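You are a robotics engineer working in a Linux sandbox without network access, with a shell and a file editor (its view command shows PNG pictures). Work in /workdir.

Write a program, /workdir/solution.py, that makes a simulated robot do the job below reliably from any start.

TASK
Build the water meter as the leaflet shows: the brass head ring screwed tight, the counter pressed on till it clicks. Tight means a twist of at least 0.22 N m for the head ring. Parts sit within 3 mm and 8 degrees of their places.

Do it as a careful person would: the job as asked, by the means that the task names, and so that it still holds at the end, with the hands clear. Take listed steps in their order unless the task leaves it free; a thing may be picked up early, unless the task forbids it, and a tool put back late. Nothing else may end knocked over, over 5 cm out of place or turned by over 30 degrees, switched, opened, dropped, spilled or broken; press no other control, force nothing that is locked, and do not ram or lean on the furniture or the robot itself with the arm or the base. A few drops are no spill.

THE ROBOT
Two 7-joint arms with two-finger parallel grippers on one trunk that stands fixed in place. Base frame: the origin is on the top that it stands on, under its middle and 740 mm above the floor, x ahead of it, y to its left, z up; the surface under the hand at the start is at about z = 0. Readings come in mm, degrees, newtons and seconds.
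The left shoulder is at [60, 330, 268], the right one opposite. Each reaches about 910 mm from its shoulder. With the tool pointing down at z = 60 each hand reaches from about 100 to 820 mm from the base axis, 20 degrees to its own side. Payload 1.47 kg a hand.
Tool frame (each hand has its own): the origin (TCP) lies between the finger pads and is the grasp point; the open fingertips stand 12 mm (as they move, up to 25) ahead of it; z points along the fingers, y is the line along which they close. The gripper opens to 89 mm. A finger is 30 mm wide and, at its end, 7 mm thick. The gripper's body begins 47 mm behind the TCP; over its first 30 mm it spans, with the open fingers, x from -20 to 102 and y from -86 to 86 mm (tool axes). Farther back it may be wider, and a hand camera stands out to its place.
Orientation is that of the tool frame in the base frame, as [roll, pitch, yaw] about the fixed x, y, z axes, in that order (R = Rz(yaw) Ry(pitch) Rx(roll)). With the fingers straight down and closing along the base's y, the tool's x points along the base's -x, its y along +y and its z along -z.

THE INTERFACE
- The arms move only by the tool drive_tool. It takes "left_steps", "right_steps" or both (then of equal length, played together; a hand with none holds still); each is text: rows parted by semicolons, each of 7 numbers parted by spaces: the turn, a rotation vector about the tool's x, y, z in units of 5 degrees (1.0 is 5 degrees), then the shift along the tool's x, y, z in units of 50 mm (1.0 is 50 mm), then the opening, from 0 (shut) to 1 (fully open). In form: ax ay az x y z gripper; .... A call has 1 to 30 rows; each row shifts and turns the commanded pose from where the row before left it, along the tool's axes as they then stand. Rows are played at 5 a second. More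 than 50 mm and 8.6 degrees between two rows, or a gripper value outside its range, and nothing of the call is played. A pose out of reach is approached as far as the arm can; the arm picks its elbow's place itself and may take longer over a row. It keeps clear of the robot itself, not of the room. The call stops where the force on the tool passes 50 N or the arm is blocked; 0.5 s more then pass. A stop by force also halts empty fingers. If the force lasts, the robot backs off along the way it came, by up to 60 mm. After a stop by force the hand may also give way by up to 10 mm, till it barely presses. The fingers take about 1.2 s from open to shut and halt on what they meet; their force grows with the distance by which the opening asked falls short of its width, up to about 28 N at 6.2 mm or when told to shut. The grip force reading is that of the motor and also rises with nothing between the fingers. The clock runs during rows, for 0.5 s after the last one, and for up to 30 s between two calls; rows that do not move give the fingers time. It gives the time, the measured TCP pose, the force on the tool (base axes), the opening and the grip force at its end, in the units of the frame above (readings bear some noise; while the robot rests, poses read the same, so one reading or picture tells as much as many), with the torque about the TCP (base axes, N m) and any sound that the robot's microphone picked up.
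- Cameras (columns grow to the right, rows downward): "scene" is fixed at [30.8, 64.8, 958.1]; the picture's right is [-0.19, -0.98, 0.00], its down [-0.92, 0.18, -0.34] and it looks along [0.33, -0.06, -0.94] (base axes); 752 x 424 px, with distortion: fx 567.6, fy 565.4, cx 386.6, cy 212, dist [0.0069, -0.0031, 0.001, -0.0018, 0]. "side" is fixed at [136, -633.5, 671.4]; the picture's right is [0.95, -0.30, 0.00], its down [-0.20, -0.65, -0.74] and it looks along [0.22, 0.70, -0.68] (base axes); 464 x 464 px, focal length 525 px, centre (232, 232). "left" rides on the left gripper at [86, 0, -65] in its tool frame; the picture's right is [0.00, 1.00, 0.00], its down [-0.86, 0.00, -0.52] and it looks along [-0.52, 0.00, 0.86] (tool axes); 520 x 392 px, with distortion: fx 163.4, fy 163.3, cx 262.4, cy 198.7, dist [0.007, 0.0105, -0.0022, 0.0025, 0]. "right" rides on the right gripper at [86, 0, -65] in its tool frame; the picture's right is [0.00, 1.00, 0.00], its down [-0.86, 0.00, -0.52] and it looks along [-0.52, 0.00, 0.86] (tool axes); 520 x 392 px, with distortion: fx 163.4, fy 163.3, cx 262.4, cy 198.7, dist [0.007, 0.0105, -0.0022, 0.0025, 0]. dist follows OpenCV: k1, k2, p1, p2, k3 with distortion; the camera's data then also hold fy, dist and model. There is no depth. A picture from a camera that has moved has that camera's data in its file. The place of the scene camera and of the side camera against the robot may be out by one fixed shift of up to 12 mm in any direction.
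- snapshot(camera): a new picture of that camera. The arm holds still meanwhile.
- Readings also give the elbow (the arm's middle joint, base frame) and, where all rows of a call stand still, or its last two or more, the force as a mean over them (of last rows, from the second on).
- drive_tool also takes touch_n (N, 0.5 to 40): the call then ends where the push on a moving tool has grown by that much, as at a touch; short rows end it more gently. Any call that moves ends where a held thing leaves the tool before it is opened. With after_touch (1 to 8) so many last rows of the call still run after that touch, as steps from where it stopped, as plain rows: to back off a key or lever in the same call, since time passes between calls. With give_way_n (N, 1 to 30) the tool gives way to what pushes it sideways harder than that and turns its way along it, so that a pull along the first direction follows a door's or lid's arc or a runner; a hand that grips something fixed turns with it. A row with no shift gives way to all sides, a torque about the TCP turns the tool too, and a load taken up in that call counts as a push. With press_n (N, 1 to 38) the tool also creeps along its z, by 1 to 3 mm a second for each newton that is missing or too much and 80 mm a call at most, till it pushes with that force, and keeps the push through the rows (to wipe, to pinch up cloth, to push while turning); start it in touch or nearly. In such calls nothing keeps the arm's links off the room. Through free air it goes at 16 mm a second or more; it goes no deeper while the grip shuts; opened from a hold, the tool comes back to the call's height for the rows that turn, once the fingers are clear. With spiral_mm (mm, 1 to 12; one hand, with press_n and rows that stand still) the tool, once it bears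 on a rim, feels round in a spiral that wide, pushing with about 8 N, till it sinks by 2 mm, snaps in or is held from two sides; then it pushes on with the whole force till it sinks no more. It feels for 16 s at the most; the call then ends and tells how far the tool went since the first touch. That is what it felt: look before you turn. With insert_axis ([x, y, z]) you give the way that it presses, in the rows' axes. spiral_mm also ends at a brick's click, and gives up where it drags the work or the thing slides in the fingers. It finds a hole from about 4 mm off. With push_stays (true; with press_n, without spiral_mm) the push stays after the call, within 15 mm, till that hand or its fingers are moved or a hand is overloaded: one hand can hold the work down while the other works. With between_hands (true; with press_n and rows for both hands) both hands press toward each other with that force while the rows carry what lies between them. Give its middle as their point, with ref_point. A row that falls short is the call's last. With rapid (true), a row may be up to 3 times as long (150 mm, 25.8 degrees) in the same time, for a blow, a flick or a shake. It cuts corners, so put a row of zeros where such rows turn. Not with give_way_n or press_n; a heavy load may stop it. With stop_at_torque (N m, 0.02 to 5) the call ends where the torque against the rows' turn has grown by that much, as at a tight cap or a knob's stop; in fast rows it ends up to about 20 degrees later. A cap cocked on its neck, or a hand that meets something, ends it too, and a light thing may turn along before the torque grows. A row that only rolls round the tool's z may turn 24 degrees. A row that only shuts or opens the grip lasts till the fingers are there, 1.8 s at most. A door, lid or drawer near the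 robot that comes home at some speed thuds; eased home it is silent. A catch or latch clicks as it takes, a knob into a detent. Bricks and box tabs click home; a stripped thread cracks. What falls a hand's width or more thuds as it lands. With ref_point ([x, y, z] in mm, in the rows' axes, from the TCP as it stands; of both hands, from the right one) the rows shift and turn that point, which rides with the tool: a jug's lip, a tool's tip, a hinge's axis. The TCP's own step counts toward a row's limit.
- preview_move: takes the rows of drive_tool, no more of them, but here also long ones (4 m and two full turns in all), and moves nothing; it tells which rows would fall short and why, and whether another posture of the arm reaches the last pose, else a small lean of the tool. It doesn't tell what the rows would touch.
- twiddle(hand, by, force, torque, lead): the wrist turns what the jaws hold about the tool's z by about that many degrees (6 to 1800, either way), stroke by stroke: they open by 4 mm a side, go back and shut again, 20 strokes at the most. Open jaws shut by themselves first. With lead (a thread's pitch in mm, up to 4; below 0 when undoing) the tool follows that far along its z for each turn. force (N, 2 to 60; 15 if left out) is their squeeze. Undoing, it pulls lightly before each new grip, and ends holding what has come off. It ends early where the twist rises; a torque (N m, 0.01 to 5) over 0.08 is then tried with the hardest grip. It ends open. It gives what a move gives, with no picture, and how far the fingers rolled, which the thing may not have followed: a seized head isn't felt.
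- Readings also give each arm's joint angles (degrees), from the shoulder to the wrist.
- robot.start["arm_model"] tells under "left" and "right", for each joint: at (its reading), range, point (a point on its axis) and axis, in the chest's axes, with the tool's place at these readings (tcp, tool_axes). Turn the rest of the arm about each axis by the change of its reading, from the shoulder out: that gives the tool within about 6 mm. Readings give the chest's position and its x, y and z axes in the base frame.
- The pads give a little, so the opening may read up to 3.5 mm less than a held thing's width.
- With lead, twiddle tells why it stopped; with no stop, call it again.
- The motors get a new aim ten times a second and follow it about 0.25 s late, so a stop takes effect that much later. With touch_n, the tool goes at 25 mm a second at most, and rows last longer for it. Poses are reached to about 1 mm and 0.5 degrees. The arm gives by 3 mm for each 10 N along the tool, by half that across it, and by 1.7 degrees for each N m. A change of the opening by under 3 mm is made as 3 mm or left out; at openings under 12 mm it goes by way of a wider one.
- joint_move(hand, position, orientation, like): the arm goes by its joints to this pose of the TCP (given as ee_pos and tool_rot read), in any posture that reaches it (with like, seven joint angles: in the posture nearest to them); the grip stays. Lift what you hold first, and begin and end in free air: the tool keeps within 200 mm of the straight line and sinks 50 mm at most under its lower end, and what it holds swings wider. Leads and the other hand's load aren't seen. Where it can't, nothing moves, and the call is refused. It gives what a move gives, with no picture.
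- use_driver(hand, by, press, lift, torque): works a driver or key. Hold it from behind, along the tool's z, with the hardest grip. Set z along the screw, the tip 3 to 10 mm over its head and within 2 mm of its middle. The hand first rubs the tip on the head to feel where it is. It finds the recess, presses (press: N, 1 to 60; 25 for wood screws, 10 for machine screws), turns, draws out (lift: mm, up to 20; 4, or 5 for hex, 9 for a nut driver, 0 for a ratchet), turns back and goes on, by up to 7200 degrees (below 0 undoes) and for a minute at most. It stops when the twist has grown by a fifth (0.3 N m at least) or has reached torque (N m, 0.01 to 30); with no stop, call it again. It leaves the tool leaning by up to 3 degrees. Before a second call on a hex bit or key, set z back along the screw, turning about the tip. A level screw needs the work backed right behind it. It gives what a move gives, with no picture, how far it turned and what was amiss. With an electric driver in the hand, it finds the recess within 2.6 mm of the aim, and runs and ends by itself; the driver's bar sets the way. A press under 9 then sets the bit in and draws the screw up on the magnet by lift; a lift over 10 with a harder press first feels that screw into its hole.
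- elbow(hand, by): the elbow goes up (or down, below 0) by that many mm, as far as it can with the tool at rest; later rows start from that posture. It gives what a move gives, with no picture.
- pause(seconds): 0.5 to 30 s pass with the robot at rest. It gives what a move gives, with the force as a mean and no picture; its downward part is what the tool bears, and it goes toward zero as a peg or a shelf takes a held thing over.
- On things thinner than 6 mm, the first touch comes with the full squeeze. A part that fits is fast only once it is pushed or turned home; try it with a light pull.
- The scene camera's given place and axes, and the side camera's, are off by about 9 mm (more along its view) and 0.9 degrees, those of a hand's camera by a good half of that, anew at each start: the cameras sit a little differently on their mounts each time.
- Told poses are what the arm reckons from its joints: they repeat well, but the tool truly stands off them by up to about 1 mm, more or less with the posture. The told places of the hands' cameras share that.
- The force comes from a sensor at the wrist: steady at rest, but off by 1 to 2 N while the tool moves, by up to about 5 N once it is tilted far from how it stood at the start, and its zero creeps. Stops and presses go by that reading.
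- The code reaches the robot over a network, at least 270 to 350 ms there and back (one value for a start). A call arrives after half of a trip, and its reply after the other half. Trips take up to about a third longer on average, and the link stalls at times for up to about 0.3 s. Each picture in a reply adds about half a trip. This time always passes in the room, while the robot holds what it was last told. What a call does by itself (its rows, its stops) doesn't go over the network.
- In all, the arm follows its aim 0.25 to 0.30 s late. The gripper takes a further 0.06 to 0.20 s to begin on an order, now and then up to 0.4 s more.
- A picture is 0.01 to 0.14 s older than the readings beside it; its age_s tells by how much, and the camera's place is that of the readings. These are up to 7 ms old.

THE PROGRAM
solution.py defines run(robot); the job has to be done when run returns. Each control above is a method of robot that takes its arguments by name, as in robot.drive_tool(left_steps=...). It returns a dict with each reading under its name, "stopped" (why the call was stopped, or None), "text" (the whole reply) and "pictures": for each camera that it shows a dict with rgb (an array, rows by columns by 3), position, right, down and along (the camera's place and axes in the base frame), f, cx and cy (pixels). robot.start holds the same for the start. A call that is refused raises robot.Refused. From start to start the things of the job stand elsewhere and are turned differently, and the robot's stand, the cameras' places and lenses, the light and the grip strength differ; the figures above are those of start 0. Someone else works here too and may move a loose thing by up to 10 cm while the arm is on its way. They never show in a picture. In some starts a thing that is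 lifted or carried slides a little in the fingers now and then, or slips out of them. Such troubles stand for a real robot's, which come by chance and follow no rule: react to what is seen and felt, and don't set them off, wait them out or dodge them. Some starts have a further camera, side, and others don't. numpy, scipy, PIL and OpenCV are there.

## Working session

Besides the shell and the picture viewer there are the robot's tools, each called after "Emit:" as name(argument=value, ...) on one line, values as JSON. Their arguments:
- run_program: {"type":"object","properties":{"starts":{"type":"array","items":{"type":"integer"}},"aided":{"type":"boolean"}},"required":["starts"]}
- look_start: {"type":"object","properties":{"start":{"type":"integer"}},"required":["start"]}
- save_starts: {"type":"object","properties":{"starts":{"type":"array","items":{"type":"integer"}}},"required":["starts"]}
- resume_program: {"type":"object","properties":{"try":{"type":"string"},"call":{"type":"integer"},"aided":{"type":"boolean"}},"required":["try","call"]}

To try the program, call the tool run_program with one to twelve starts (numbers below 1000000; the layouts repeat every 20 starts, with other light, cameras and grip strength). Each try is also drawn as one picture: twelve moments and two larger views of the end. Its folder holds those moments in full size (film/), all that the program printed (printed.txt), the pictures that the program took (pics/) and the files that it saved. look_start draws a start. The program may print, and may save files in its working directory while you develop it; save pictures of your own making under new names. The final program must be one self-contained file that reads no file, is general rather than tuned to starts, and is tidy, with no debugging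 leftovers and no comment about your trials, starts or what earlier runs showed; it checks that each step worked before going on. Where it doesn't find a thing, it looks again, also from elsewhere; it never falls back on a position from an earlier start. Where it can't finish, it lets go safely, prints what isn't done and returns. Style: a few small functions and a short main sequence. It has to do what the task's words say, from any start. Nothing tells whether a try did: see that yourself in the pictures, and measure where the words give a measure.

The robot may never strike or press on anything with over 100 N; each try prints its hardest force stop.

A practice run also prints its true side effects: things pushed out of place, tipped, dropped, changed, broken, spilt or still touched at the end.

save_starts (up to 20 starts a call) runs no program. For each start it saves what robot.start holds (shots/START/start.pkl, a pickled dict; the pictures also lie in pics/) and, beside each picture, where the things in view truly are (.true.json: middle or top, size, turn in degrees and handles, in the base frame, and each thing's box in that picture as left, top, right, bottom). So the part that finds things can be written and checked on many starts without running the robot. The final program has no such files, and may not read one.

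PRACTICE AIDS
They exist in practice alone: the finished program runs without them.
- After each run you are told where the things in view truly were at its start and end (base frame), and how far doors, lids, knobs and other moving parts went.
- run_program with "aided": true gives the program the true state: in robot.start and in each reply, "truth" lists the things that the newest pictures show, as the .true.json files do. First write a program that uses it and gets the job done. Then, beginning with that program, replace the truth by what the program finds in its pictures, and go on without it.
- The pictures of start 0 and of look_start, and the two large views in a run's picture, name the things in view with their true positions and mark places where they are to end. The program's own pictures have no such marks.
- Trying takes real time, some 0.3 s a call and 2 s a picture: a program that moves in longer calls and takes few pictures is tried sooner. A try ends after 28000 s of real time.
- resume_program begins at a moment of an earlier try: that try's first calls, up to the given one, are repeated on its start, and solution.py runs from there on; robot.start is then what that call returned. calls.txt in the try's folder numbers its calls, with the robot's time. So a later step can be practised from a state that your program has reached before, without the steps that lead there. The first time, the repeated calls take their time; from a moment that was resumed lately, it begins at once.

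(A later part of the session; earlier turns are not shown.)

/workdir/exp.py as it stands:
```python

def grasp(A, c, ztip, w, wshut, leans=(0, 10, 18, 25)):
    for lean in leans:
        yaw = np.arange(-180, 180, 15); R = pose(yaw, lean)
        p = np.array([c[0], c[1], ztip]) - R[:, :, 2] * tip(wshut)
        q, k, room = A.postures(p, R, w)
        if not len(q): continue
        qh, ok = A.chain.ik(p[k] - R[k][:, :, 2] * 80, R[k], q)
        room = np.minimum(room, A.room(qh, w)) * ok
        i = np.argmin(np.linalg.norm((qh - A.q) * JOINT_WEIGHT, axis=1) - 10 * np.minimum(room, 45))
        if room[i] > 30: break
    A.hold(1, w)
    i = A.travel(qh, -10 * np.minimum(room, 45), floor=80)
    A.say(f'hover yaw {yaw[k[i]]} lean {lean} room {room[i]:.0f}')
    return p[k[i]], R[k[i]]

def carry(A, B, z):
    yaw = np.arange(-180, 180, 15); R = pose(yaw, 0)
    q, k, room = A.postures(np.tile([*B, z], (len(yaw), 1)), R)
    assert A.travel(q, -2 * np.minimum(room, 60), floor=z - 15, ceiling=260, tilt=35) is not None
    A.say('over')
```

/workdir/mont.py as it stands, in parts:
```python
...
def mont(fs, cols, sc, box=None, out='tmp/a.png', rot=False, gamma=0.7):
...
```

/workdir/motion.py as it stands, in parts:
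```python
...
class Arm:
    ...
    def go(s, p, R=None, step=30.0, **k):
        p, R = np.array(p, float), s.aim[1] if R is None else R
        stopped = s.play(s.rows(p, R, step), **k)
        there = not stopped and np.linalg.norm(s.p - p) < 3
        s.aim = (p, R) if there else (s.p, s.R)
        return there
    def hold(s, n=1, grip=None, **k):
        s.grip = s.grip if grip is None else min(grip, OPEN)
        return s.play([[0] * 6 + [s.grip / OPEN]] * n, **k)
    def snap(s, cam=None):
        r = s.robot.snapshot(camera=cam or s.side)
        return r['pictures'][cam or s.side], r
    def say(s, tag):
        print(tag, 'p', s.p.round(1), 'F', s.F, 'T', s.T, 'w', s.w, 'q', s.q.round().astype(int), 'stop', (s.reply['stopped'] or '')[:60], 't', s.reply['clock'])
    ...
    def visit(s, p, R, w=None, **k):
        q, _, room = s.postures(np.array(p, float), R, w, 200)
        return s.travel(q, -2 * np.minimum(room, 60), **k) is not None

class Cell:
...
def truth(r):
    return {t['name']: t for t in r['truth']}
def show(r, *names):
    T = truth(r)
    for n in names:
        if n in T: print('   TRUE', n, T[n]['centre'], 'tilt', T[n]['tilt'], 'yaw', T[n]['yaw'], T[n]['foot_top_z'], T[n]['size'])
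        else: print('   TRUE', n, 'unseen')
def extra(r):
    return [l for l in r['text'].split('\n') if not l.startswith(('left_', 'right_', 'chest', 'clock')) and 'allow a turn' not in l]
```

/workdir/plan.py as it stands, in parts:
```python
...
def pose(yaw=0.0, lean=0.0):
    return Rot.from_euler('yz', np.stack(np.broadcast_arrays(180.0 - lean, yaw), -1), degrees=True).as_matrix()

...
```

```bash
cd /workdir && cat tmp/layouts.txt | head -200; cat kin.py; cat mont.py; ls runs
```

```text
--- 0
   chamber cover          [359, 323, 18] [36, 36, 26] 143 0 5 
   counter                [327, -329, 17] [43, 43, 24] 171 0 5 
   head ring              [335, -249, 22] [55, 55, 34] -118 0 5 
   impeller               [259, 354, 24] [25, 22, 47] 165 0 0 
   measuring chamber      [401, 205, 26] [31, 31, 41] 39 0 5 
   meter head tray        [362, -283, 6] [240, 210, 11] -97 0 0 
   meter insert tray      [320, 220, 6] [240, 210, 11] -90 0 0 
   sealing ring           [150, -196, 4] [47, 47, 8] -16 0 0 
   strainer basket        [168, 192, 17] [37, 37, 33] -122 0 0 
   water meter body       [340, -20, 22] [170, 110, 44] -6 0 0 
   water meter leaflet    [607, 82, 133] [420, 193, 265] -87 0 0 
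--- 1
   chamber cover          [411, 353, 13] [36, 36, 26] 132 0 0 
   counter                [377, -123, 17] [43, 43, 24] 27 0 5 
   head ring              [299, -141, 22] [55, 55, 34] 161 0 5 
   impeller               [182, 406, 29] [25, 22, 47] 47 0 5 
   measuring chamber      [290, 374, 26] [31, 31, 41] -134 0 5 
   meter head tray        [289, -55, 6] [240, 210, 11] -81 0 0 
   meter insert tray      [270, 470, 6] [240, 210, 11] -90 0 0 
   sealing ring           [220, 9, 9] [47, 47, 8] 20 0 5 
   strainer basket        [62, 460, 17] [37, 37, 33] -57 0 0 
   water meter body       [256, 232, 22] [170, 110, 44] 167 0 0 
   water meter leaflet    [562, 254, 133] [420, 193, 265] -93 0 0 
--- 2
   chamber cover          [409, 134, 18] [36, 36, 26] -121 0 5 
   counter                [343, -245, 17] [43, 43, 24] -22 0 5 
   head ring              [382, -360, 22] [55, 55, 34] -116 0 5 
   impeller               [91, 98, 24] [25, 22, 47] 140 0 0 
   measuring chamber      [317, 77, 26] [31, 31, 41] -71 0 5 
   meter head tray        [313, -318, 6] [240, 210, 11] -96 0 0 
   meter insert tray      [320, 170, 6] [240, 210, 11] -90 0 0 
   sealing ring           [271, -258, 9] [47, 47, 8] -96 0 5 
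   strainer basket        [271, 210, 22] [37, 37, 33] 70 0 5 
   water meter body       [267, -64, 22] [170, 110, 44] 94 0 0 
   water meter leaflet    [578, 21, 133] [420, 193, 265] -85 0 0 
--- 3
   chamber cover          [393, 5, 18] [36, 36, 26] -138 0 5 
   counter                [294, -438, 17] [43, 43, 24] -49 0 5 
   head ring              [375, -395, 22] [55, 55, 34] -26 0 5 
   impeller               [119, 46, 24] [25, 22, 47] -71 0 0 
   measuring chamber      [340, 121, 26] [31, 31, 41] -20 0 5 
   meter head tray        [313, -386, 6] [240, 210, 11] -91 0 0 
   meter insert tray      [325, 107, 6] [240, 210, 11] -88 0 0 
   sealing ring           [255, -316, 9] [47, 47, 8] -55 0 5 
   strainer basket        [279, 51, 22] [37, 37, 33] -88 0 5 
   water meter body       [353, -117, 22] [170, 110, 44] -163 0 0 
   water meter leaflet    [615, -216, 133] [420, 193, 265] -88 0 0 
--- 4
   chamber cover          [300, 124, 18] [36, 36, 26] -112 0 5 
   counter                [253, -361, 17] [43, 43, 24] 31 0 5 
   head ring              [333, -210, 22] [55, 55, 34] 38 0 5 
   impeller               [-20, 202, 24] [25, 22, 47] 165 0 0 
   measuring chamber      [275, 214, 26] [31, 31, 41] -22 0 5 
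   meter head tray        [280, -281, 6] [240, 210, 11] -91 0 0 
   meter insert tray      [245, 213, 6] [240, 210, 11] -89 0 0 
   sealing ring           [36, -222, 4] [47, 47, 8] 47 0 0 
   strainer basket        [181, 300, 22] [37, 37, 33] 56 0 5 
   water meter body       [267, -13, 22] [170, 110, 44] -165 0 0 
   water meter leaflet    [513, -85, 133] [420, 193, 265] -93 0 0 
--- 5
   chamber cover          [312, 134, 18] [36, 36, 26] 110 0 5 
   counter                [279, -381, 17] [43, 43, 24] 77 0 5 
   head ring              [242, -224, 22] [55, 55, 34] 109 0 5 
   impeller               [227, 238, 29] [25, 22, 47] -73 0 5 
   measuring chamber      [281, 209, 26] [31, 31, 41] -171 0 5 
   meter head tray        [241, -313, 6] [240, 210, 11] -93 0 0 
   meter insert tray      [286, 162, 6] [240, 210, 11] -89 0 0 
   sealing ring           [161, -328, 9] [47, 47, 8] -107 0 5 
   strainer basket        [129, 239, 17] [37, 37, 33] -65 0 0 
   water meter body       [267, -72, 22] [170, 110, 44] -34 0 0 
   water meter leaflet    [553, -119, 133] [420, 193, 265] -94 0 0 
--- 6
   chamber cover          [337, 213, 18] [36, 36, 26] -166 0 5 
   counter                [217, -174, 17] [43, 43, 24] 136 0 5 
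   head ring              [321, -209, 22] [55, 55, 34] -88 0 5 
   impeller               [231, 215, 29] [25, 22, 47] 13 0 5 
   measuring chamber      [302, 303, 26] [31, 31, 41] 110 0 5 
   meter head tray        [278, -260, 6] [240, 210, 11] -88 0 0 
   meter insert tray      [295, 206, 6] [240, 210, 11] -83 0 0 
   sealing ring           [34, -219, 4] [47, 47, 8] -31 0 0 
   strainer basket        [38, 195, 17] [37, 37, 33] -140 0 0 
   water meter body       [200, -50, 22] [170, 110, 44] -172 0 0 
   water meter leaflet    [572, 12, 133] [420, 193, 265] -89 0 0 
--- 7
   chamber cover          [421, 189, 18] [36, 36, 26] 83 0 5 
   counter                [345, -377, 17] [43, 43, 24] -166 0 5 
   head ring              [397, -273, 22] [55, 55, 34] -100 0 5 
   impeller               [135, 155, 24] [25, 22, 47] -84 0 0 
   measuring chamber      [409, 270, 26] [31, 31, 41] 180 0 5 
   meter head tray        [323, -285, 6] [240, 210, 11] -73 0 0 
   meter insert tray      [330, 209, 6] [240, 210, 11] -86 0 0 
   sealing ring           [238, -233, 9] [47, 47, 8] -108 0 5 
   strainer basket        [66, 159, 17] [37, 37, 33] 66 0 0 
   water meter body       [237, -16, 22] [170, 110, 44] -165 0 0 
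   water meter leaflet    [601, 75, 133] [420, 193, 265] -93 0 0 
--- 8
   chamber cover          [424, 144, 18] [36, 36, 26] -119 0 5 
   counter                [301, -395, 17] [43, 43, 24] 92 0 5 
   head ring              [365, -311, 22] [55, 55, 34] 111 0 5 
   impeller               [274, 244, 29] [25, 22, 47] 39 0 5 
   measuring chamber      [357, 264, 26] [31, 31, 41] -149 0 5 
   meter head tray        [297, -299, 6] [240, 210, 11] -79 0 0 
   meter insert tray      [351, 245, 6] [240, 210, 11] -92 0 0 
   sealing ring           [211, -253, 9] [47, 47, 8] -120 0 5 
   strainer basket        [192, 197, 17] [37, 37, 33] 6 0 0 
   water meter body       [363, -23, 22] [170, 110, 44] 136 0 0 
   water meter leaflet    [613, 59, 133] [420, 193, 265] -92 0 0 
--- 9
   chamber cover          [284, 15, 18] [36, 36, 26] -132 0 5 
   counter                [246, -379, 17] [43, 43, 24] -112 0 5 
   head ring              [297, -463, 22] [55, 55, 34] 103 0 5 
   impeller               [173, 37, 29] [25, 22, 47] 81 0 5 
   measuring chamber      [220, 69, 26] [31, 31, 41] 15 0 5 
   meter insert tray      [210, 39, 6] [240, 210, 11] -90 0 0 
   sealing ring           [56, -421, 4] [47, 47, 8] 45 0 0 
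   strainer basket        [81, 108, 17] [37, 37, 33] 79 0 0 
   water meter body       [262, -160, 22] [170, 110, 44] -179 0 0 
   water meter leaflet    [515, -164, 133] [420, 193, 265] -89 0 0 
--- 10
   chamber cover          [430, 51, 18] [36, 36, 26] 33 0 5 
   counter                [310, -351, 17] [43, 43, 24] 67 0 5 
   head ring              [417, -473, 22] [55, 55, 34] -58 0 5 
   impeller               [266, 161, 29] [25, 22, 47] -161 0 5 
   measuring chamber      [345, 196, 26] [31, 31, 41] -2 0 5 
   meter head tray        [346, -391, 6] [240, 210, 11] -84 0 0 
   meter insert tray      [336, 146, 6] [240, 210, 11] -85 0 0 
   sealing ring           [162, -324, 4] [47, 47, 8] 46 0 0 
   strainer basket        [112, 89, 17] [37, 37, 33] -54 0 0 
   water meter body       [279, -126, 22] [170, 110, 44] 33 0 0 
   water meter leaflet    [592, -17, 133] [420, 193, 265] -92 0 0 
--- 11
   chamber cover          [329, 180, 18] [36, 36, 26] -94 0 5 
   counter                [363, -234, 17] [43, 43, 24] -63 0 5 
   head ring              [385, -365, 22] [55, 55, 34] 18 0 5 
   impeller               [204, 234, 29] [25, 22, 47] -10 0 5 
   measuring chamber      [345, 324, 26] [31, 31, 41] -100 0 5 
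   meter head tray        [302, -296, 6] [240, 210, 11] -78 0 0 
   meter insert tray      [293, 238, 6] [240, 210, 11] -94 0 0 
   sealing ring           [240, -321, 9] [47, 47, 8] -76 0 5 
   strainer basket        [250, 194, 22] [37, 37, 33] 69 0 5 
   water meter body       [290, 9, 22] [170, 110, 44] -165 0 0 
   water meter leaflet    [579, 24, 133] [420, 193, 265] -90 0 0 
--- 12
   chamber cover          [412, 52, 18] [36, 36, 26] 50 0 5 
   counter                [343, -462, 17] [43, 43, 24] -13 0 5 
   head ring              [388, -381, 22] [55, 55, 34] -172 0 5 
   impeller               [264, 112, 29] [25, 22, 47] -14 0 5 
   measuring chamber      [301, 28, 26] [31, 31, 41] 113 0 5 
   meter head tray        [320, -410, 6] [240, 210, 11] -90 0 0 
   meter insert tray      [327, 82, 6] [240, 210, 11] -100 0 0 
   sealing ring           [145, -434, 4] [47, 47, 8] -143 0 0 
   strainer basket        [271, 190, 22] [37, 37, 33] 39 0 5 
   water meter body       [293, -172, 22] [170, 110, 44] -113 0 0 
   water meter leaflet    [624, -251, 133] [420, 193, 265] -90 0 0 
--- 13
   chamber cover          [318, 132, 18] [36, 36, 26] -139 0 5 
   counter                [307, -323, 17] [43, 43, 24] -86 0 5 
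   head ring              [372, -279, 22] [55, 55, 34] 84 0 5 
   impeller               [168, 189, 29] [25, 22, 47] -26 0 5 
   measuring chamber      [239, 303, 26] [31, 31, 41] 99 0 5 
   meter head tray        [314, -280, 6] [240, 210, 11] -86 0 0 
   meter insert tray      [259, 217, 6] [240, 210, 11] -93 0 0 
   sealing ring           [93, -230, 4] [47, 47, 8] 150 0 0 
   strainer basket        [218, 203, 22] [37, 37, 33] 90 0 5 
   water meter body       [288, -10, 22] [170, 110, 44] -172 0 0 
   water meter leaflet    [551, -18, 133] [420, 193, 265] -91 0 0 
--- 14
   chamber cover          [272, 141, 18] [36, 36, 26] -115 0 5 
   counter                [314, -463, 17] [43, 43, 24] -61 0 5 
   head ring              [298, -381, 22] [55, 55, 34] 166 0 5 
   impeller               [230, 210, 29] [25, 22, 47] -90 0 5 
   measuring chamber      [265, 44, 26] [31, 31, 41] -172 0 5 
   meter insert tray      [296, 128, 6] [240, 210, 11] -96 0 0 
   sealing ring           [184, -364, 9] [47, 47, 8] -118 0 5 
   strainer basket        [49, 81, 17] [37, 37, 33] 10 0 0 
   water meter body       [283, -121, 22] [170, 110, 44] 146 0 0 
   water meter leaflet    [565, -145, 133] [420, 193, 265] -89 0 0 
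--- 15
   chamber cover          [317, 131, 18] [36, 36, 26] 51 0 5 
   counter                [314, -230, 17] [43, 43, 24] -70 0 5 
   head ring              [393, -229, 22] [55, 55, 34] 79 0 5 
   impeller               [282, 239, 29] [25, 22, 47] 80 0 5 
   measuring chamber      [315, 324, 26] [31, 31, 41] -21 0 5 
   meter head tray        [320, -260, 6] [240, 210, 11] -90 0 0 
   meter insert tray      [334, 235, 6] [240, 210, 11] -85 0 0 
   sealing ring           [144, -231, 4] [47, 47, 8] 143 0 0 
   strainer basket        [103, 179, 17] [37, 37, 33] 121 0 0 
   water meter body       [342, -33, 22] [170, 110, 44] -29 0 0 
   water meter leaflet    [580, -30, 133] [420, 193, 265] -92 0 0 
--- 16
   chamber cover          [376, 144, 18] [36, 36, 26] -83 0 5 
   counter                [348, -384, 17] [43, 43, 24] 50 0 5 
   head ring              [286, -220, 22] [55, 55, 34] 92 0 5 
   impeller               [221, 234, 29] [25, 22, 47] -159 0 5 
   measuring chamber      [362, 243, 26] [31, 31, 41] -165 0 5 
   meter head tray        [262, -314, 6] [240, 210, 11] -81 0 0 
   meter insert tray      [296, 185, 6] [240, 210, 11] -79 0 0 
   sealing ring           [199, -326, 9] [47, 47, 8] -55 0 5 
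   strainer basket        [121, 173, 17] [37, 37, 33] -99 0 0 
import numpy as np, cv2, pickle
from scipy.spatial.transform import Rotation as Rot

class Chain:
    def __init__(s, model, chest):
        s.at = np.array(model['at']); s.lo, s.hi = np.array(model['range']).T
        s.pts = np.array(model['point']) + chest; s.axes = np.array(model['axis'])
        s.axes /= np.linalg.norm(s.axes, axis=1, keepdims=True)
        s.tcp = np.array(model['tcp']) + chest; s.tool = np.array(model['tool_axes']).T
    def fk(s, q):
        q = np.atleast_2d(q); n = len(q)
        R, t = np.tile(np.eye(3), (n, 1, 1)), np.zeros((n, 3))
        P, A = np.zeros((n, 7, 3)), np.zeros((n, 7, 3))
        for i in range(7):
            P[:, i], A[:, i] = R @ s.pts[i] + t, R @ s.axes[i]
            R = R @ Rot.from_rotvec(np.radians(q[:, i:i + 1] - s.at[i]) * s.axes[i]).as_matrix()
            t = P[:, i] - R @ s.pts[i]
        return P, A, R @ s.tcp + t, R @ s.tool

def project(c, X):
    d = np.asarray(X, float) - c['position']
    z = d @ c['along']; x = d @ c['right'] / z; y = d @ c['down'] / z
    k1, k2, p1, p2, k3 = c.get('dist', np.zeros(5)); r2 = x * x + y * y
    g = 1 + r2 * (k1 + r2 * (k2 + r2 * k3))
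    return np.stack([c['f'] * (x * g + 2 * p1 * x * y + p2 * (r2 + 2 * x * x)) + c['cx'], c.get('fy', c['f']) * (y * g + p1 * (r2 + 2 * y * y) + 2 * p2 * x * y) + c['cy']], -1), z
import cv2,sys,glob,numpy as np
# usage: mont.py glob cols scale [x0 y0 x1 y1] 
def mont(fs, cols, sc, box=None, out='tmp/a.png', rot=False, gamma=0.7):
    ims=[]
    for f in fs:
        i=cv2.imread(f) if isinstance(f,str) else f
        i=(255*(i/255.)**gamma).astype(np.uint8)
        if box: i=i[box[1]:box[3],box[0]:box[2]]
        if rot: i=cv2.rotate(i,cv2.ROTATE_180)
        i=cv2.resize(i,None,fx=sc,fy=sc,interpolation=cv2.INTER_CUBIC)
        if isinstance(f,str): cv2.putText(i,f.split('/')[-1][:-4],(3,14),0,0.5,(0,255,255),1)
        ims.append(i)
    H=max(i.shape[0] for i in ims); W=max(i.shape[1] for i in ims)
    ims=[cv2.copyMakeBorder(i,0,H-i.shape[0],0,W-i.shape[1],0) for i in ims]
    while len(ims)%cols: ims.append(np.zeros_like(ims[0]))
    cv2.imwrite(out,np.vstack([np.hstack(ims[j:j+cols]) for j in range(0,len(ims),cols)]))
if __name__=='__main__':
    a=sys.argv
    fs=[f for f in sorted(glob.glob(a[1])) if '/000_' not in f]
    mont(fs,int(a[2]),float(a[3]),[int(v) for v in a[4:8]] or None)
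002_start3
003_start0
004_start0
005_start4
006_start11
007_start11
008_start9
009_start11
010_start11
011_start11
```

View /workdir/start0/pics/000_scene.png

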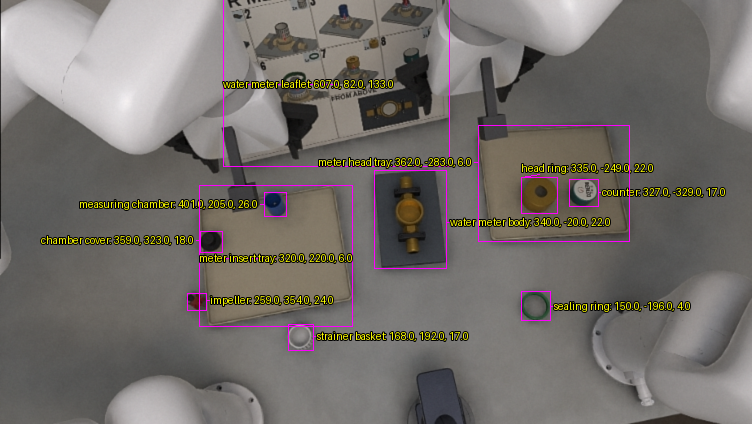

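```bash
cd /workdir && tail -40 solution.py; cat runs/011_start11/printed.txt | tail -30; cat runs/006_start11/printed.txt | tail -40; python -c "
import json;print(json.dumps(json.load(open('shots/0/pics/000_scene.true.json')))[:3000])"
```

```text
    yaw = np.arange(-180, 180, 15); R = pose(yaw, 0)
    q, k, room = A.postures(np.tile([*B, z], (len(yaw), 1)), R)
    cost = np.linalg.norm((q - A.q) * JOINT_WEIGHT, axis=1) - 2 * np.minimum(room, 60)
    assert any(A.travel(g, floor=z - 15, ceiling=260, tilt=35) for g in q[np.argsort(cost)[:3]])
    A.say('over')

def run(robot):
    cell = Cell(robot); L, A = cell.arms
    B = np.array([290, 9.]); R = pose(0)
    print(A.visit([320, -300, 200], R))
    print(L.visit([290, 230, 110], pose(-90, 15))); L.say('obs')
    n = 'sealing ring'; c = [240, -321]
    p, R = grasp(A, c, 6.5, 62, 47)
    A.go(p + [0, 0, 4], R, step=15); print(extra(A.reply))
    A.go(p - [0, 0, 4], R, step=2, touch_n=2); A.say('touch')
    z = A.p[2]
    A.go([c[0], c[1], z + 1.5], R); A.say('at')
    for w in (46, 45, 44, 43):
        A.hold(1, 52); A.hold(2, w); A.say(f'w{w}'); print(A.reply['right_gripper_force'])
        A.go([c[0], c[1], z + 12], R, step=5); p, r = A.snap(); show(r, n)
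        if truth(r)[n]['centre'][2] > 15: break
        A.go([c[0], c[1], z + 1.5], R, step=5)
    else: return
    A.go([c[0], c[1], 140], R); carry(A, B, 140); p, r = A.snap(); show(r, n)
    A.go([*B, 70 + 23]); A.say('near'); p, r = A.snap(); show(r, n); L.snap()
    for z in (62, 54, 47, 42):
        A.go([*B, z + 23], step=2, touch_n=3); A.say('down');  p, r = A.snap(); show(r, n, 'chamber cover')
    L.snap()
    A.hold(1, grip=58)
    A.go([*B, 140]); p, r = A.snap(); show(r, n); L.snap()
    n = 'head ring'; c = [385, -365]
    p, R = grasp(A, c, 19, 75, 55)
    A.go(p, R, step=15); A.say('at')
    A.hold(1, grip=0); A.say('shut'); p, r = A.snap(); show(r, n)
    A.go([c[0], c[1], 140], R); A.say('up')
    if A.w < 50: return
    carry(A, B, 140)
    A.go([*B, 66 + 14 + 22]); A.say('near')
    A.go([*B, 34 + 14 + 22], step=2, touch_n=4); A.say('down'); A.hold(3); A.say('rest');  p, r = A.snap(); show(r, n, 'sealing ring'); L.snap()
    print(A.reply['text'])
True
True
obs p [290.7 229.4 110.1] F [-0.2  0.1 -0.3] T [-0.02 -0.03  0.02] w 34.1 q [ 116   11 -118  148 -143  -44 -122] stop  t 122.0
hover yaw -105 lean 0 room 31 p [ 239.6 -321.2  109.2] F [0.  0.2 0.1] T [-0.02  0.02  0.01] w 61.9 q [  99  -67  -63  164  122  -75 -171] stop  t 131.5
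[]
touch p [ 240.1 -321.    31.4] F [0.1 0.2 0.7] T [-0.02  0.04  0.01] w 61.9 q [ 105  -60  -82  169  104  -62 -163] stop stopped in row 3 (right hand): the force on the tool changed t 134.9
at p [ 240.  -320.9   33.3] F [0.  0.  0.1] T [0.   0.01 0.01] w 61.9 q [ 104  -60  -81  169  105  -62 -163] stop  t 136.0
w46 p [ 240.  -320.8   33.2] F [0.  0.1 0.2] T [0.   0.01 0.  ] w 46.3 q [ 104  -60  -81  169  105  -62 -163] stop  t 138.9
1.0
   TRUE sealing ring [240.0, -321.0, 19.0] tilt 0 yaw -76.0 [15.0, 23.0] [47.0, 47.0, 8.0]
no route
no route
no route
Traceback (most recent call last):
  File "solution.py", line 253, in run
    A.go([c[0], c[1], 140], R); carry(A, B, 140); p, r = A.snap(); show(r, n)
                                ~~~~~^^^^^^^^^^^
  File "solution.py", line 233, in carry
    assert any(A.travel(g, floor=z - 15, ceiling=260, tilt=35) for g in q[np.argsort(cost)[:3]])
           ~~~^^^^^^^^^^^^^^^^^^^^^^^^^^^^^^^^^^^^^^^^^^^^^^^^^^^^^^^^^^^^^^^^^^^^^^^^^^^^^^^^^^
AssertionError
28.2 []
   TRUE measuring chamber [345.0, 324.0, 26.0] tilt 0 yaw -100.0 [5.0, 46.0] [31.0, 31.0, 41.0]
   TRUE measuring chamber [290.0, 9.0, 113.0] tilt 0 yaw -100.0 [93.0, 134.0] [31.0, 31.0, 41.0]
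over p [290.6   8.3 149.9] F [ 0.1  0.1 -0.4] T [-0.01  0.    0.  ] w 30.7 q [50.2, -7.9, 4.1, 139.3, 0.7, 48.6, -126.4] stop None t 46.5
   TRUE measuring chamber [290.0, 9.0, 80.0] tilt 0 yaw -100.0 [59.0, 100.0] [31.0, 31.0, 41.0]
near p [290.8   9.2 117. ] F [0.1 0.1 0. ] T [-0.01  0.01  0.01] w 30.7 q [49.9, -4.2, 4.4, 141.7, 0.4, 42.6, -125.6] stop None t 49.1
down p [290.6   8.2  79.6] F [-0.3  0.   0.5] T [ 0.01 -0.03  0.01] w 30.4 q [49.7, 1.1, 4.7, 143.3, -0.2, 35.7, -125.6] stop stopped in row 22 (left hand): the force on the tool changed by as much as was asked; the commanded pose now lies on the row's line, as far along as the tool got t 55.4
["stopped in row 22 (left hand): the force on the tool changed by as much as was asked; the commanded pose now lies on the row's line, as far along as the tool got"]
rest p [290.4   9.3  79.5] F [-0.2 -0.2  0.2] T [ 0.04 -0.02  0.  ] w 30.4 q [49.6, 1.0, 4.7, 143.5, -0.2, 35.7, -125.6] stop None t 56.8
   TRUE measuring chamber [290.0, 9.0, 42.0] tilt 0 yaw -101.0 [22.0, 63.0] [31.0, 31.0, 41.0]
   TRUE measuring chamber [290.0, 9.0, 43.0] tilt 0 yaw -101.0 [22.0, 63.0] [31.0, 31.0, 41.0]
   TRUE water meter body [290.0, 9.0, 22.0] tilt 0 yaw -165.0 [0.0, 44.0] [170.0, 110.0, 44.0]
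at impeller p [203.  233.5  68.8] F [-0.2  0.   0. ] T [ 0.   -0.03  0.01] w 29.6 q [72.5, -81.0, -62.6, 181.3, -62.8, 80.5, -106.4] stop None t 66.8
shut p [203.1 233.5  68.8] F [-0.1 -0.4 -0.3] T [ 0.06 -0.02  0.01] w 10.9 q [72.4, -81.0, -62.6, 181.3, -62.8, 80.4, -106.4] stop None t 69.6
27.9 []
   TRUE impeller [204.0, 234.0, 29.0] tilt 1 yaw -10.0 [5.0, 52.0] [25.0, 22.0, 47.0]
   TRUE impeller [291.0, 10.0, 110.0] tilt 1 yaw -10.0 [86.0, 134.0] [25.0, 22.0, 47.0]
over p [290.1  10.6 150.2] F [-0.3  0.1  0. ] T [-0.01 -0.05  0.01] w 10.9 q [135.3, -37.3, -75.3, 136.9, -41.8, 61.6, -93.4] stop None t 74.6
   TRUE impeller [291.0, 9.0, 93.0] tilt 1 yaw -10.0 [70.0, 117.0] [25.0, 22.0, 47.0]
near p [290.5   8.9 133.3] F [-0.2  0.  -0.6] T [ 0.01 -0.04  0.  ] w 10.9 q [137.5, -36.1, -79.0, 137.8, -42.7, 58.5, -93.2] stop None t 77.9
down p [289.9   8.7  89.9] F [-0.3 -0.1  1.1] T [ 0.01 -0.05  0.01] w 10.9 q [144.3, -34.1, -89.4, 140.0, -46.2, 51.0, -91.6] stop stopped in row 25 (left hand): the force on the tool changed by as much as was asked; the commanded pose now lies on the row's line, as far along as the tool got t 84.8
["stopped in row 25 (left hand): the force on the tool changed by as much as was asked; the commanded pose now lies on the row's line, as far along as the tool got"]
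rest p [289.9   8.7  89.9] F [-0.2  0.1  1.1] T [-0.01 -0.04  0.01] w 10.9 q [144.3, -34.1, -89.4, 140.0, -46.2, 51.0, -91.6] stop None t 86.2
   TRUE impeller [291.0, 9.0, 50.0] tilt 1 yaw -10.0 [26.0, 73.0] [25.0, 22.0, 47.0]
   TRUE impeller [291.0, 9.0, 50.0] tilt 1 yaw -10.0 [26.0, 74.0] [25.0, 22.0, 47.0]
   TRUE water meter body [290.0, 9.0, 22.0] tilt 0 yaw -165.0 [0.0, 44.0] [170.0, 110.0, 44.0]
at chamber cover p [329.1 179.7  46.5] F [-0.1  0.1 -0.1] T [-0.01 -0.03  0.01] w 40.0 q [105.6, -49.2, -84.9, 155.9, -66.5, 55.3, -104.0] stop None t 95.8
shut p [329.2 179.7  46.6] F [-0.2  0.   0.3] T [ 0.02 -0.05  0.01] w 20.0 q [105.6, -49.2, -84.9, 155.9, -66.5, 55.3, -104.0] stop None t 98.7
28.1 []
   TRUE chamber cover [329.0, 180.0, 18.0] tilt 1 yaw -94.0 [5.0, 31.0] [36.0, 36.0, 26.0]
   TRUE chamber cover [291.0, 9.0, 122.0] tilt 1 yaw -94.0 [108.0, 135.0] [36.0, 36.0, 26.0]
over p [291.1   8.8 150.2] F [ 0.1 -0.1 -0.4] T [0.02 0.01 0.01] w 20.0 q [134.6, -34.5, -75.2, 136.8, -39.4, 59.9, -95.2] stop None t 102.6
   TRUE chamber cover [290.0, 9.0, 87.0] tilt 1 yaw -94.0 [73.0, 100.0] [36.0, 36.0, 26.0]
near p [290.    8.9 115. ] F [-0.1  0.  -0.5] T [ 0.   -0.02  0.01] w 20.0 q [139.1, -32.2, -82.6, 139.3, -41.2, 53.3, -94.7] stop None t 105.2
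down p [289.5   8.7  98.5] F [-0.1  0.1  0.3] T [ 0.01 -0.05  0.01] w 20.0 q [142.3, -31.2, -87.1, 140.1, -42.3, 50.3, -94.1] stop stopped in row 10 (left hand): the force on the tool changed by as much as was asked; the commanded pose now lies on the row's line, as far along as the tool got t 109.0
["stopped in row 10 (left hand): the force on the tool changed by as much as was asked; the commanded pose now lies on the row's line, as far along as the tool got"]
rest p [289.5   8.7  98.5] F [-0.2  0.2  0.1] T [-0.03 -0.03  0.01] w 20.0 q [142.3, -31.2, -87.1, 140.1, -42.3, 50.3, -94.1] stop None t 110.5
   TRUE chamber cover [289.0, 9.0, 70.0] tilt 0 yaw -94.0 [57.0, 83.0] [36.0, 36.0, 26.0]
   TRUE chamber cover [289.0, 9.0, 70.0] tilt 0 yaw -94.0 [57.0, 83.0] [36.0, 36.0, 26.0]
   TRUE water meter body [290.0, 9.0, 22.0] tilt 0 yaw -165.0 [0.0, 44.0] [170.0, 110.0, 44.0]
{"time_s": 0.0, "things": [{"name": "water meter body", "centre": [340.0, -20.0, 22.0], "size": [170.0, 110.0, 44.0], "yaw": -6.0, "tilt": 0, "foot_top_z": [0.0, 44.0], "box": [374, 170, 446, 268]}, {"name": "strainer basket", "centre": [168.0, 192.0, 17.0], "size": [37.0, 37.0, 33.0], "yaw": -122.0, "tilt": 0, "foot_top_z": [0.0, 33.0], "box": [288, 324, 313, 350]}, {"name": "measuring chamber", "centre": [401.0, 205.0, 26.0], "size": [31.0, 31.0, 41.0], "yaw": 39.0, "tilt": 0, "foot_top_z": [5.0, 46.0], "box": [264, 192, 286, 216]}, {"name": "impeller", "centre": [259.0, 354.0, 24.0], "size": [25.0, 22.0, 47.0], "yaw": 165.0, "tilt": 0, "foot_top_z": [0.0, 47.0], "box": [187, 293, 206, 310]}, {"name": "chamber cover", "centre": [359.0, 323.0, 18.0], "size": [36.0, 36.0, 26.0], "yaw": 143.0, "tilt": 0, "foot_top_z": [5.0, 31.0], "box": [200, 231, 222, 252]}, {"name": "sealing ring", "centre": [150.0,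 -196.0, 4.0], "size": [47.0, 47.0, 8.0], "yaw": -16.0, "tilt": 0, "foot_top_z": [0.0, 8.0], "box": [521, 291, 550, 320]}, {"name": "head ring", "centre": [335.0, -249.0, 22.0], "size": [55.0, 55.0, 34.0], "yaw": -118.0, "tilt": 0, "foot_top_z": [5.0, 39.0], "box": [521, 177, 557, 213]}, {"name": "counter", "centre": [327.0, -329.0, 17.0], "size": [43.0, 43.0, 24.0], "yaw": 171.0, "tilt": 0, "foot_top_z": [5.0, 29.0], "box": [569, 179, 598, 206]}, {"name": "meter insert tray", "centre": [320.0, 220.0, 6.0], "size": [240.0, 210.0, 11.0], "yaw": -90.0, "tilt": 0, "foot_top_z": [0.0, 11.0], "box": [199, 185, 352, 326]}, {"name": "water meter leaflet", "centre": [607.0, 82.0, 133.0], "size": [420.0, 193.0, 265.0], "yaw": -87.0, "tilt": 0, "foot_top_z": [0.0, 265.0], "box": [223, -2, 449, 166]}, {"name": "meter head tray", "centre": [362.0, -283.0, 6.0], "size": [240.0, 210.0, 11.0], "yaw": -97.0, "tilt": 0, "foot_top_z": [0.0, 11.0], "box": [478, 125, 629, 241]}]}
```

```bash
cd /workdir && cat plan.py motion.py exp.py > solution.py && cat >> solution.py <<'EOF'

def run(robot):
    cell = Cell(robot); L, A = cell.arms
    B = np.array([290, 9.]); R = pose(0)
    print(A.visit([320, -300, 200], R))
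    print(L.visit([290, 230, 110], pose(-90, 15))); L.say('obs')
    n = 'sealing ring'; c = [240, -321]
    p, R = grasp(A, c, 6.5, 62, 47)
    A.go(p + [0, 0, 4], R, step=15); print(extra(A.reply))
    A.go(p - [0, 0, 4], R, step=2, touch_n=2); A.say('touch')
    z = A.p[2]
    A.go([c[0], c[1], z + 1.5], R); A.say('at')
    for w in (45, 44, 43):
        A.hold(1, 52); A.hold(2, w); A.say(f'w{w}'); print(A.reply['right_gripper_force'])
        A.go([c[0], c[1], z + 12], R, step=5); p, r = A.snap(); show(r, n)
        if truth(r)[n]['centre'][2] > 15: break
        A.go([c[0], c[1], z + 1.5], R, step=5)
    else: return
    A.go([c[0], c[1], 140], R); carry(A, B, 140); p, r = A.snap(); show(r, n)
    A.go([*B, 70 + 23]); A.say('near'); p, r = A.snap(); show(r, n); L.snap()
    for z in (62, 54, 47, 42):
        A.go([*B, z + 23], step=2, touch_n=3); A.say('down');  p, r = A.snap(); show(r, n, 'chamber cover')
    L.snap()
    A.hold(1, grip=58)
    A.go([*B, 140]); p, r = A.snap(); show(r, n); L.snap()
    n = 'head ring'; c = [385, -365]
    p, R = grasp(A, c, 19, 75, 55)
    A.go(p, R, step=15); A.say('at')
    A.hold(1, grip=0); A.say('shut'); p, r = A.snap(); show(r, n)
    A.go([c[0], c[1], 140], R); A.say('up')
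    if A.w < 50: return
    carry(A, B, 140)
    A.go([*B, 66 + 14 + 22]); A.say('near')
    A.go([*B, 34 + 14 + 22], step=2, touch_n=4); A.say('down'); A.hold(3); A.say('rest');  p, r = A.snap(); show(r, n, 'sealing ring'); L.snap()
    print(A.reply['text'])
EOF
```

```text
(no output)
```

Emit:
resume_program(try="runs/006_start11", call=87, aided=true)

```text
start 11: the program ran to its end; ended at 156 s after 25 calls; force stops 0; side effects: wm seal is still touched; picture: runs/012_start11/film.png
truly, at the start (base frame, mm): water meter body middle [290.0, 9.0, 22.0], turned -165.0 degrees; strainer basket middle [250.0, 194.0, 22.0], turned 69.0 degrees; measuring chamber middle [345.0, 324.0, 26.0], turned -100.0 degrees; impeller middle [204.0, 234.0, 29.0], turned -10.0 degrees; chamber cover middle [329.0, 180.0, 18.0], turned -94.0 degrees; sealing ring middle [240.0, -321.0, 9.0], turned -76.0 degrees; head ring middle [385.0, -365.0, 22.0], turned 18.0 degrees; counter middle [363.0, -234.0, 17.0], turned -63.0 degrees; water meter leaflet middle [579.0, 24.0, 133.0], turned -90.0 degrees; meter insert tray middle [293.0, 238.0, 6.0], turned -94.0 degrees; meter head tray middle [302.0, -296.0, 6.0], turned -78.0 degrees
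truly, at the end (base frame, mm): water meter body middle [290.0, 9.0, 22.0], turned -165.0 degrees; strainer basket middle [290.0, 9.0, 37.0], turned 69.0 degrees; measuring chamber middle [290.0, 9.0, 42.0], turned -100.0 degrees; chamber cover middle [289.0, 9.0, 70.0], turned -94.0 degrees; sealing ring middle [240.0, -321.0, 9.0], turned -75.0 degrees; head ring middle [385.0, -365.0, 22.0], turned 18.0 degrees; counter middle [363.0, -234.0, 17.0], turned -63.0 degrees; meter head tray middle [302.0, -296.0, 6.0], turned -78.0 degrees; meter insert tray middle [293.0, 238.0, 6.0], turned -94.0 degrees; water meter leaflet middle [579.0, 24.0, 133.0], turned -90.0 degrees
True
True
obs p [289.8 230.  110. ] F [-0.2  0.6  0.2] T [-0.06  0.    0.01] w 34.1 q [ 109   15 -113  149 -138  -47 -127] stop  t 122.2
hover yaw -105 lean 0 room 31 p [ 240.  -321.1  109.6] F [0.  0.1 0.3] T [-0.03  0.01  0.02] w 61.9 q [  99  -67  -63  164  122  -75 -171] stop  t 132.2
[]
touch p [ 240.  -320.8   31.7] F [0.  0.4 0.5] T [-0.02  0.    0.  ] w 61.9 q [ 104  -60  -82  169  104  -62 -163] stop stopped in row 3 (right hand): the force on the tool changed t 135.6
at p [ 240.  -321.    32.9] F [-0.1  0.   0.1] T [-0.01  0.01  0.01] w 61.9 q [ 104  -60  -81  169  105  -63 -163] stop  t 136.7
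w45 p [ 240.  -320.9   32.8] F [0.  0.1 0. ] T [-0.02  0.02  0.02] w 45.5 q [ 104  -60  -81  169  105  -62 -163] stop  t 139.6
0.8
   TRUE sealing ring [240.0, -321.0, 9.0] tilt 0 yaw -75.0 [5.0, 13.0] [47.0, 47.0, 8.0]
w44 p [ 239.9 -320.8   35.5] F [-0.1 -0.1  1.7] T [-0.02  0.02  0.02] w 44.5 q [ 104  -60  -81  168  106  -63 -164] stop  t 146.1
1.1
   TRUE sealing ring [240.0, -321.0, 9.0] tilt 0 yaw -75.0 [5.0, 13.0] [47.0, 47.0, 8.0]
w43 p [ 239.8 -320.8   35.8] F [-0.4 -0.2  1.1] T [0.02 0.01 0.02] w 43.9 q [ 104  -60  -81  168  106  -62 -164] stop  t 152.8
1.7
   TRUE sealing ring [240.0, -321.0, 9.0] tilt 0 yaw -75.0 [5.0, 13.0] [47.0, 47.0, 8.0]
```

```bash
cd /workdir && cat > tmp/s.py <<'EOF'
import json,numpy as np,glob
for s in range(20):
    T={}
    for f in glob.glob(f'shots/{s}/pics/*.true.json'):
        for t in json.load(open(f))['things']: T[t['name']]=t
    out=[]
    for n,t in T.items():
        if 'tray' in n or 'leaflet' in n or 'body' in n: continue
        best=None
        for k,tr in T.items():
            if 'tray' not in k: continue
            a=np.radians(tr['yaw']); d=np.array(t['centre'][:2])-tr['centre'][:2]
            u=abs(d@[np.cos(a),np.sin(a)])-120; v=abs(d@[-np.sin(a),np.cos(a)])-105
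            e=max(u,v)
            if best is None or abs(e)<abs(best): best=e
        out.append(f"{n.split()[0][:5]} {best:5.0f}")
    P=np.array([t['centre'][:2] for n,t in T.items() if not('tray' in n or 'leaflet' in n or 'body' in n)])
    D=np.linalg.norm(P[:,None]-P,axis=2)+np.eye(len(P))*999
    print(s,' | '.join(sorted(out)),'min dist',D.min().round())
EOF
python tmp/s.py; python -c "
from mont import *
mont([f'shots/{s}/pics/000_scene.png' for s in range(20)],4,0.6,gamma=1)"
```

```text
0 chamb   -17 | count   -70 | head   -74 | impel    14 | measu   -24 | seali   116 | strai    47 min dist 80.0
1 chamb    36 | count   -29 | head   -33 | impel   -17 | measu   -24 | seali   -46 | strai   103 min dist 80.0
2 chamb   -16 | count   -44 | head   -32 | impel   124 | measu   -27 | seali   -57 | strai   -56 min dist 73.0
3 chamb   -16 | count   -68 | head   -43 | impel   103 | measu   -90 | seali   -46 | strai   -57 min dist 92.0
4 chamb   -30 | count   -40 | head   -48 | impel   160 | measu   -75 | seali   140 | strai   -32 min dist 93.0
5 chamb   -79 | count   -54 | head   -31 | impel   -43 | measu   -73 | seali   -26 | strai    51 min dist 61.0
6 chamb   -62 | count   -32 | head   -60 | impel   -43 | measu   -25 | seali   137 | strai   151 min dist 97.0
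7 chamb   -16 | count   -26 | head   -31 | impel    93 | measu   -22 | seali   -39 | strai   162 min dist 69.0
8 chamb   -22 | count   -25 | head   -41 | impel   -28 | measu  -100 | seali   -29 | strai    52 min dist 85.0
9 chamb   -31 | count   298 | head   382 | impel   -68 | measu   -90 | seali   340 | strai    24 min dist 57.0
10 chamb   -17 | count   -73 | head   -31 | impel   -37 | measu   -71 | seali    71 | strai   123 min dist 86.0
11 chamb   -65 | count   -32 | head   -35 | impel   -16 | measu   -31 | seali   -39 | strai   -65 min dist 61.0
12 chamb   -16 | count   -68 | head   -37 | impel   -38 | measu   -62 | seali    70 | strai   -23 min dist 78.0
13 chamb   -38 | count   -78 | head   -47 | impel   -16 | measu   -35 | seali   112 | strai   -65 min dist 52.0
14 chamb   -80 | count   466 | head   386 | impel   -31 | measu   -33 | seali   381 | strai   136 min dist 81.0
15 chamb   -18 | count   -90 | head   -32 | impel   -54 | measu   -30 | seali    71 | strai   130 min dist 79.0
16 chamb   -34 | count   -31 | head   -31 | impel   -41 | measu   -29 | seali   -41 | strai    69 min dist 100.0
17 chamb    15 | count   -79 | head   -54 | impel   109 | measu   -91 | seali   -57 | strai   -36 min dist 98.0
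18 chamb    29 | count   -73 | head   -62 | impel   -35 | measu   -75 | seali   -57 | strai    87 min dist 75.0
19 chamb   -46 | count   -31 | head   -75 | impel   -46 | measu    18 | seali   113 | strai   -27 min dist 80.0
```

View /workdir/tmp/a.png

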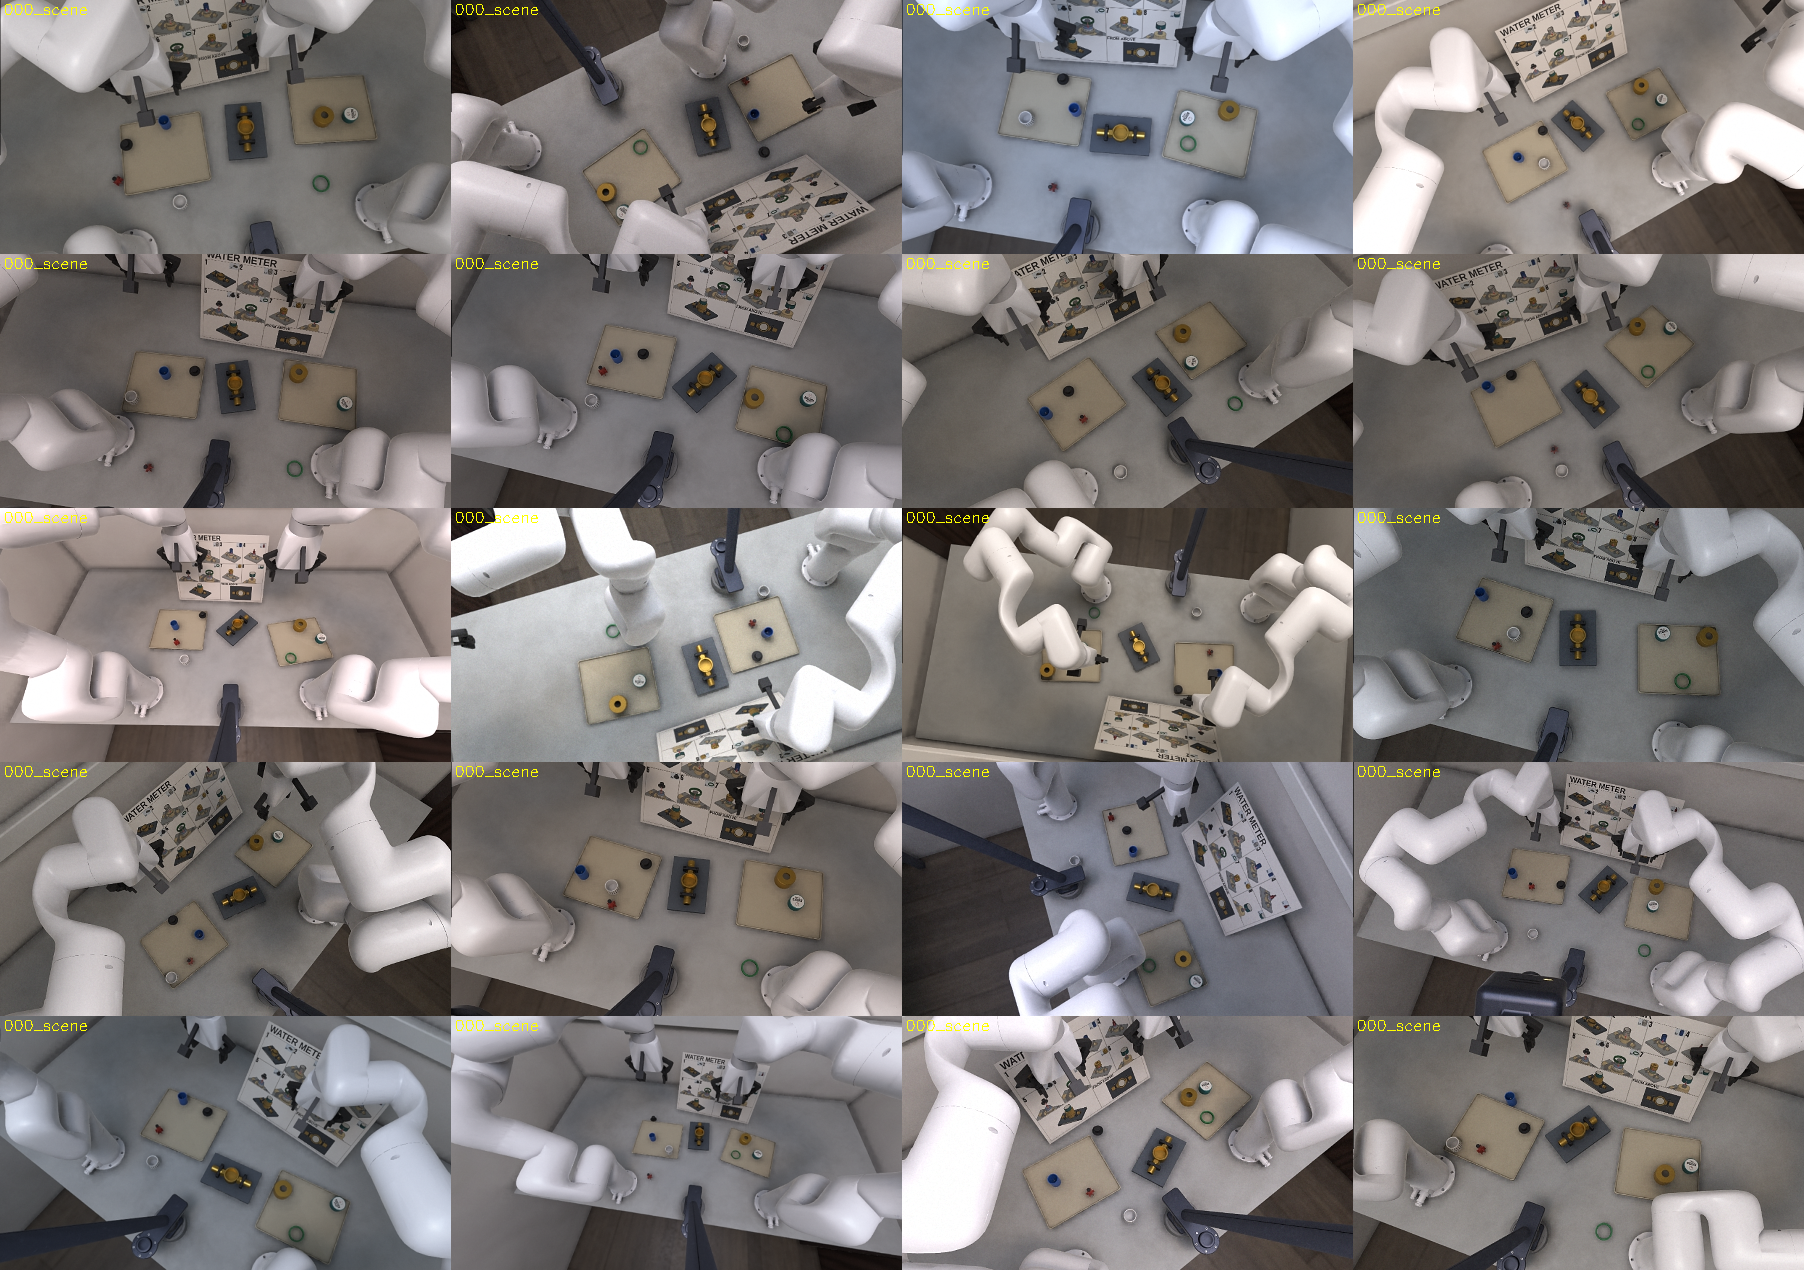

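```bash
cd /workdir && sed -i 's/def grasp(A, c, ztip, w, wshut, leans=(0, 10, 18, 25)):/def grasp(A, c, ztip, w, wshut, leans=(0, 10, 18, 25), yaw=np.arange(-180, 180, 15)):/; s/        yaw = np.arange(-180, 180, 15); R = pose(yaw, lean)/        R = pose(yaw, lean)/' exp.py && cat plan.py motion.py exp.py > solution.py && cat >> solution.py <<'EOF'

def run(robot):
    cell = Cell(robot); L, A = cell.arms
    B = np.array([290, 9.]); R = pose(0)
    print(A.visit([320, -300, 200], R))
    print(L.visit([290, 230, 110], pose(-90, 15))); L.say('obs')
    n = 'sealing ring'; c = [240, -321]
    p, R = grasp(A, c, 6.5, 55, 47, yaw=np.array([-5, 12, 30, -168, -150, 175]), leans=(0, 5, 10, 15))
    A.go(p + [0, 0, 6], R, step=15); print(extra(A.reply))
    A.go(p - [0, 0, 5], R, step=2, touch_n=2); A.say('touch')
    z = A.p[2]; c = p[:2]
    A.go([c[0], c[1], z + 1.8], R); A.say('at')
    A.hold(2, 44); A.say(f'w'); print(A.reply['right_gripper_force'])
    A.go([c[0], c[1], z + 22], R, step=5); p, r = A.snap(); show(r, n)
    if truth(r)[n]['centre'][2] < 15: return
    A.go([c[0], c[1], 140], R); carry(A, B, 140); p, r = A.snap(); show(r, n)
    A.go([*B, 70 + 23]); A.say('near'); p, r = A.snap(); show(r, n); L.snap()
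    for z in (62, 54, 47, 42):
        A.go([*B, z + 23], step=2, touch_n=3); A.say('down');  p, r = A.snap(); show(r, n, 'chamber cover')
    L.snap()
    A.hold(1, grip=58)
    A.go([*B, 140]); p, r = A.snap(); show(r, n); L.snap()
    n = 'head ring'; c = [385, -365]
    p, R = grasp(A, c, 19, 75, 55)
    A.go(p, R, step=15); A.say('at')
    A.hold(1, grip=0); A.say('shut'); p, r = A.snap(); show(r, n)
    A.go([c[0], c[1], 140], R); A.say('up')
    if A.w < 50: return
    carry(A, B, 140)
    A.go([*B, 66 + 14 + 22]); A.say('near')
    A.go([*B, 34 + 14 + 22], step=2, touch_n=4); A.say('down'); A.hold(3); A.say('rest');  p, r = A.snap(); show(r, n, 'sealing ring'); L.snap()
    print(A.reply['text'])
EOF
```

```text
(no output)
```

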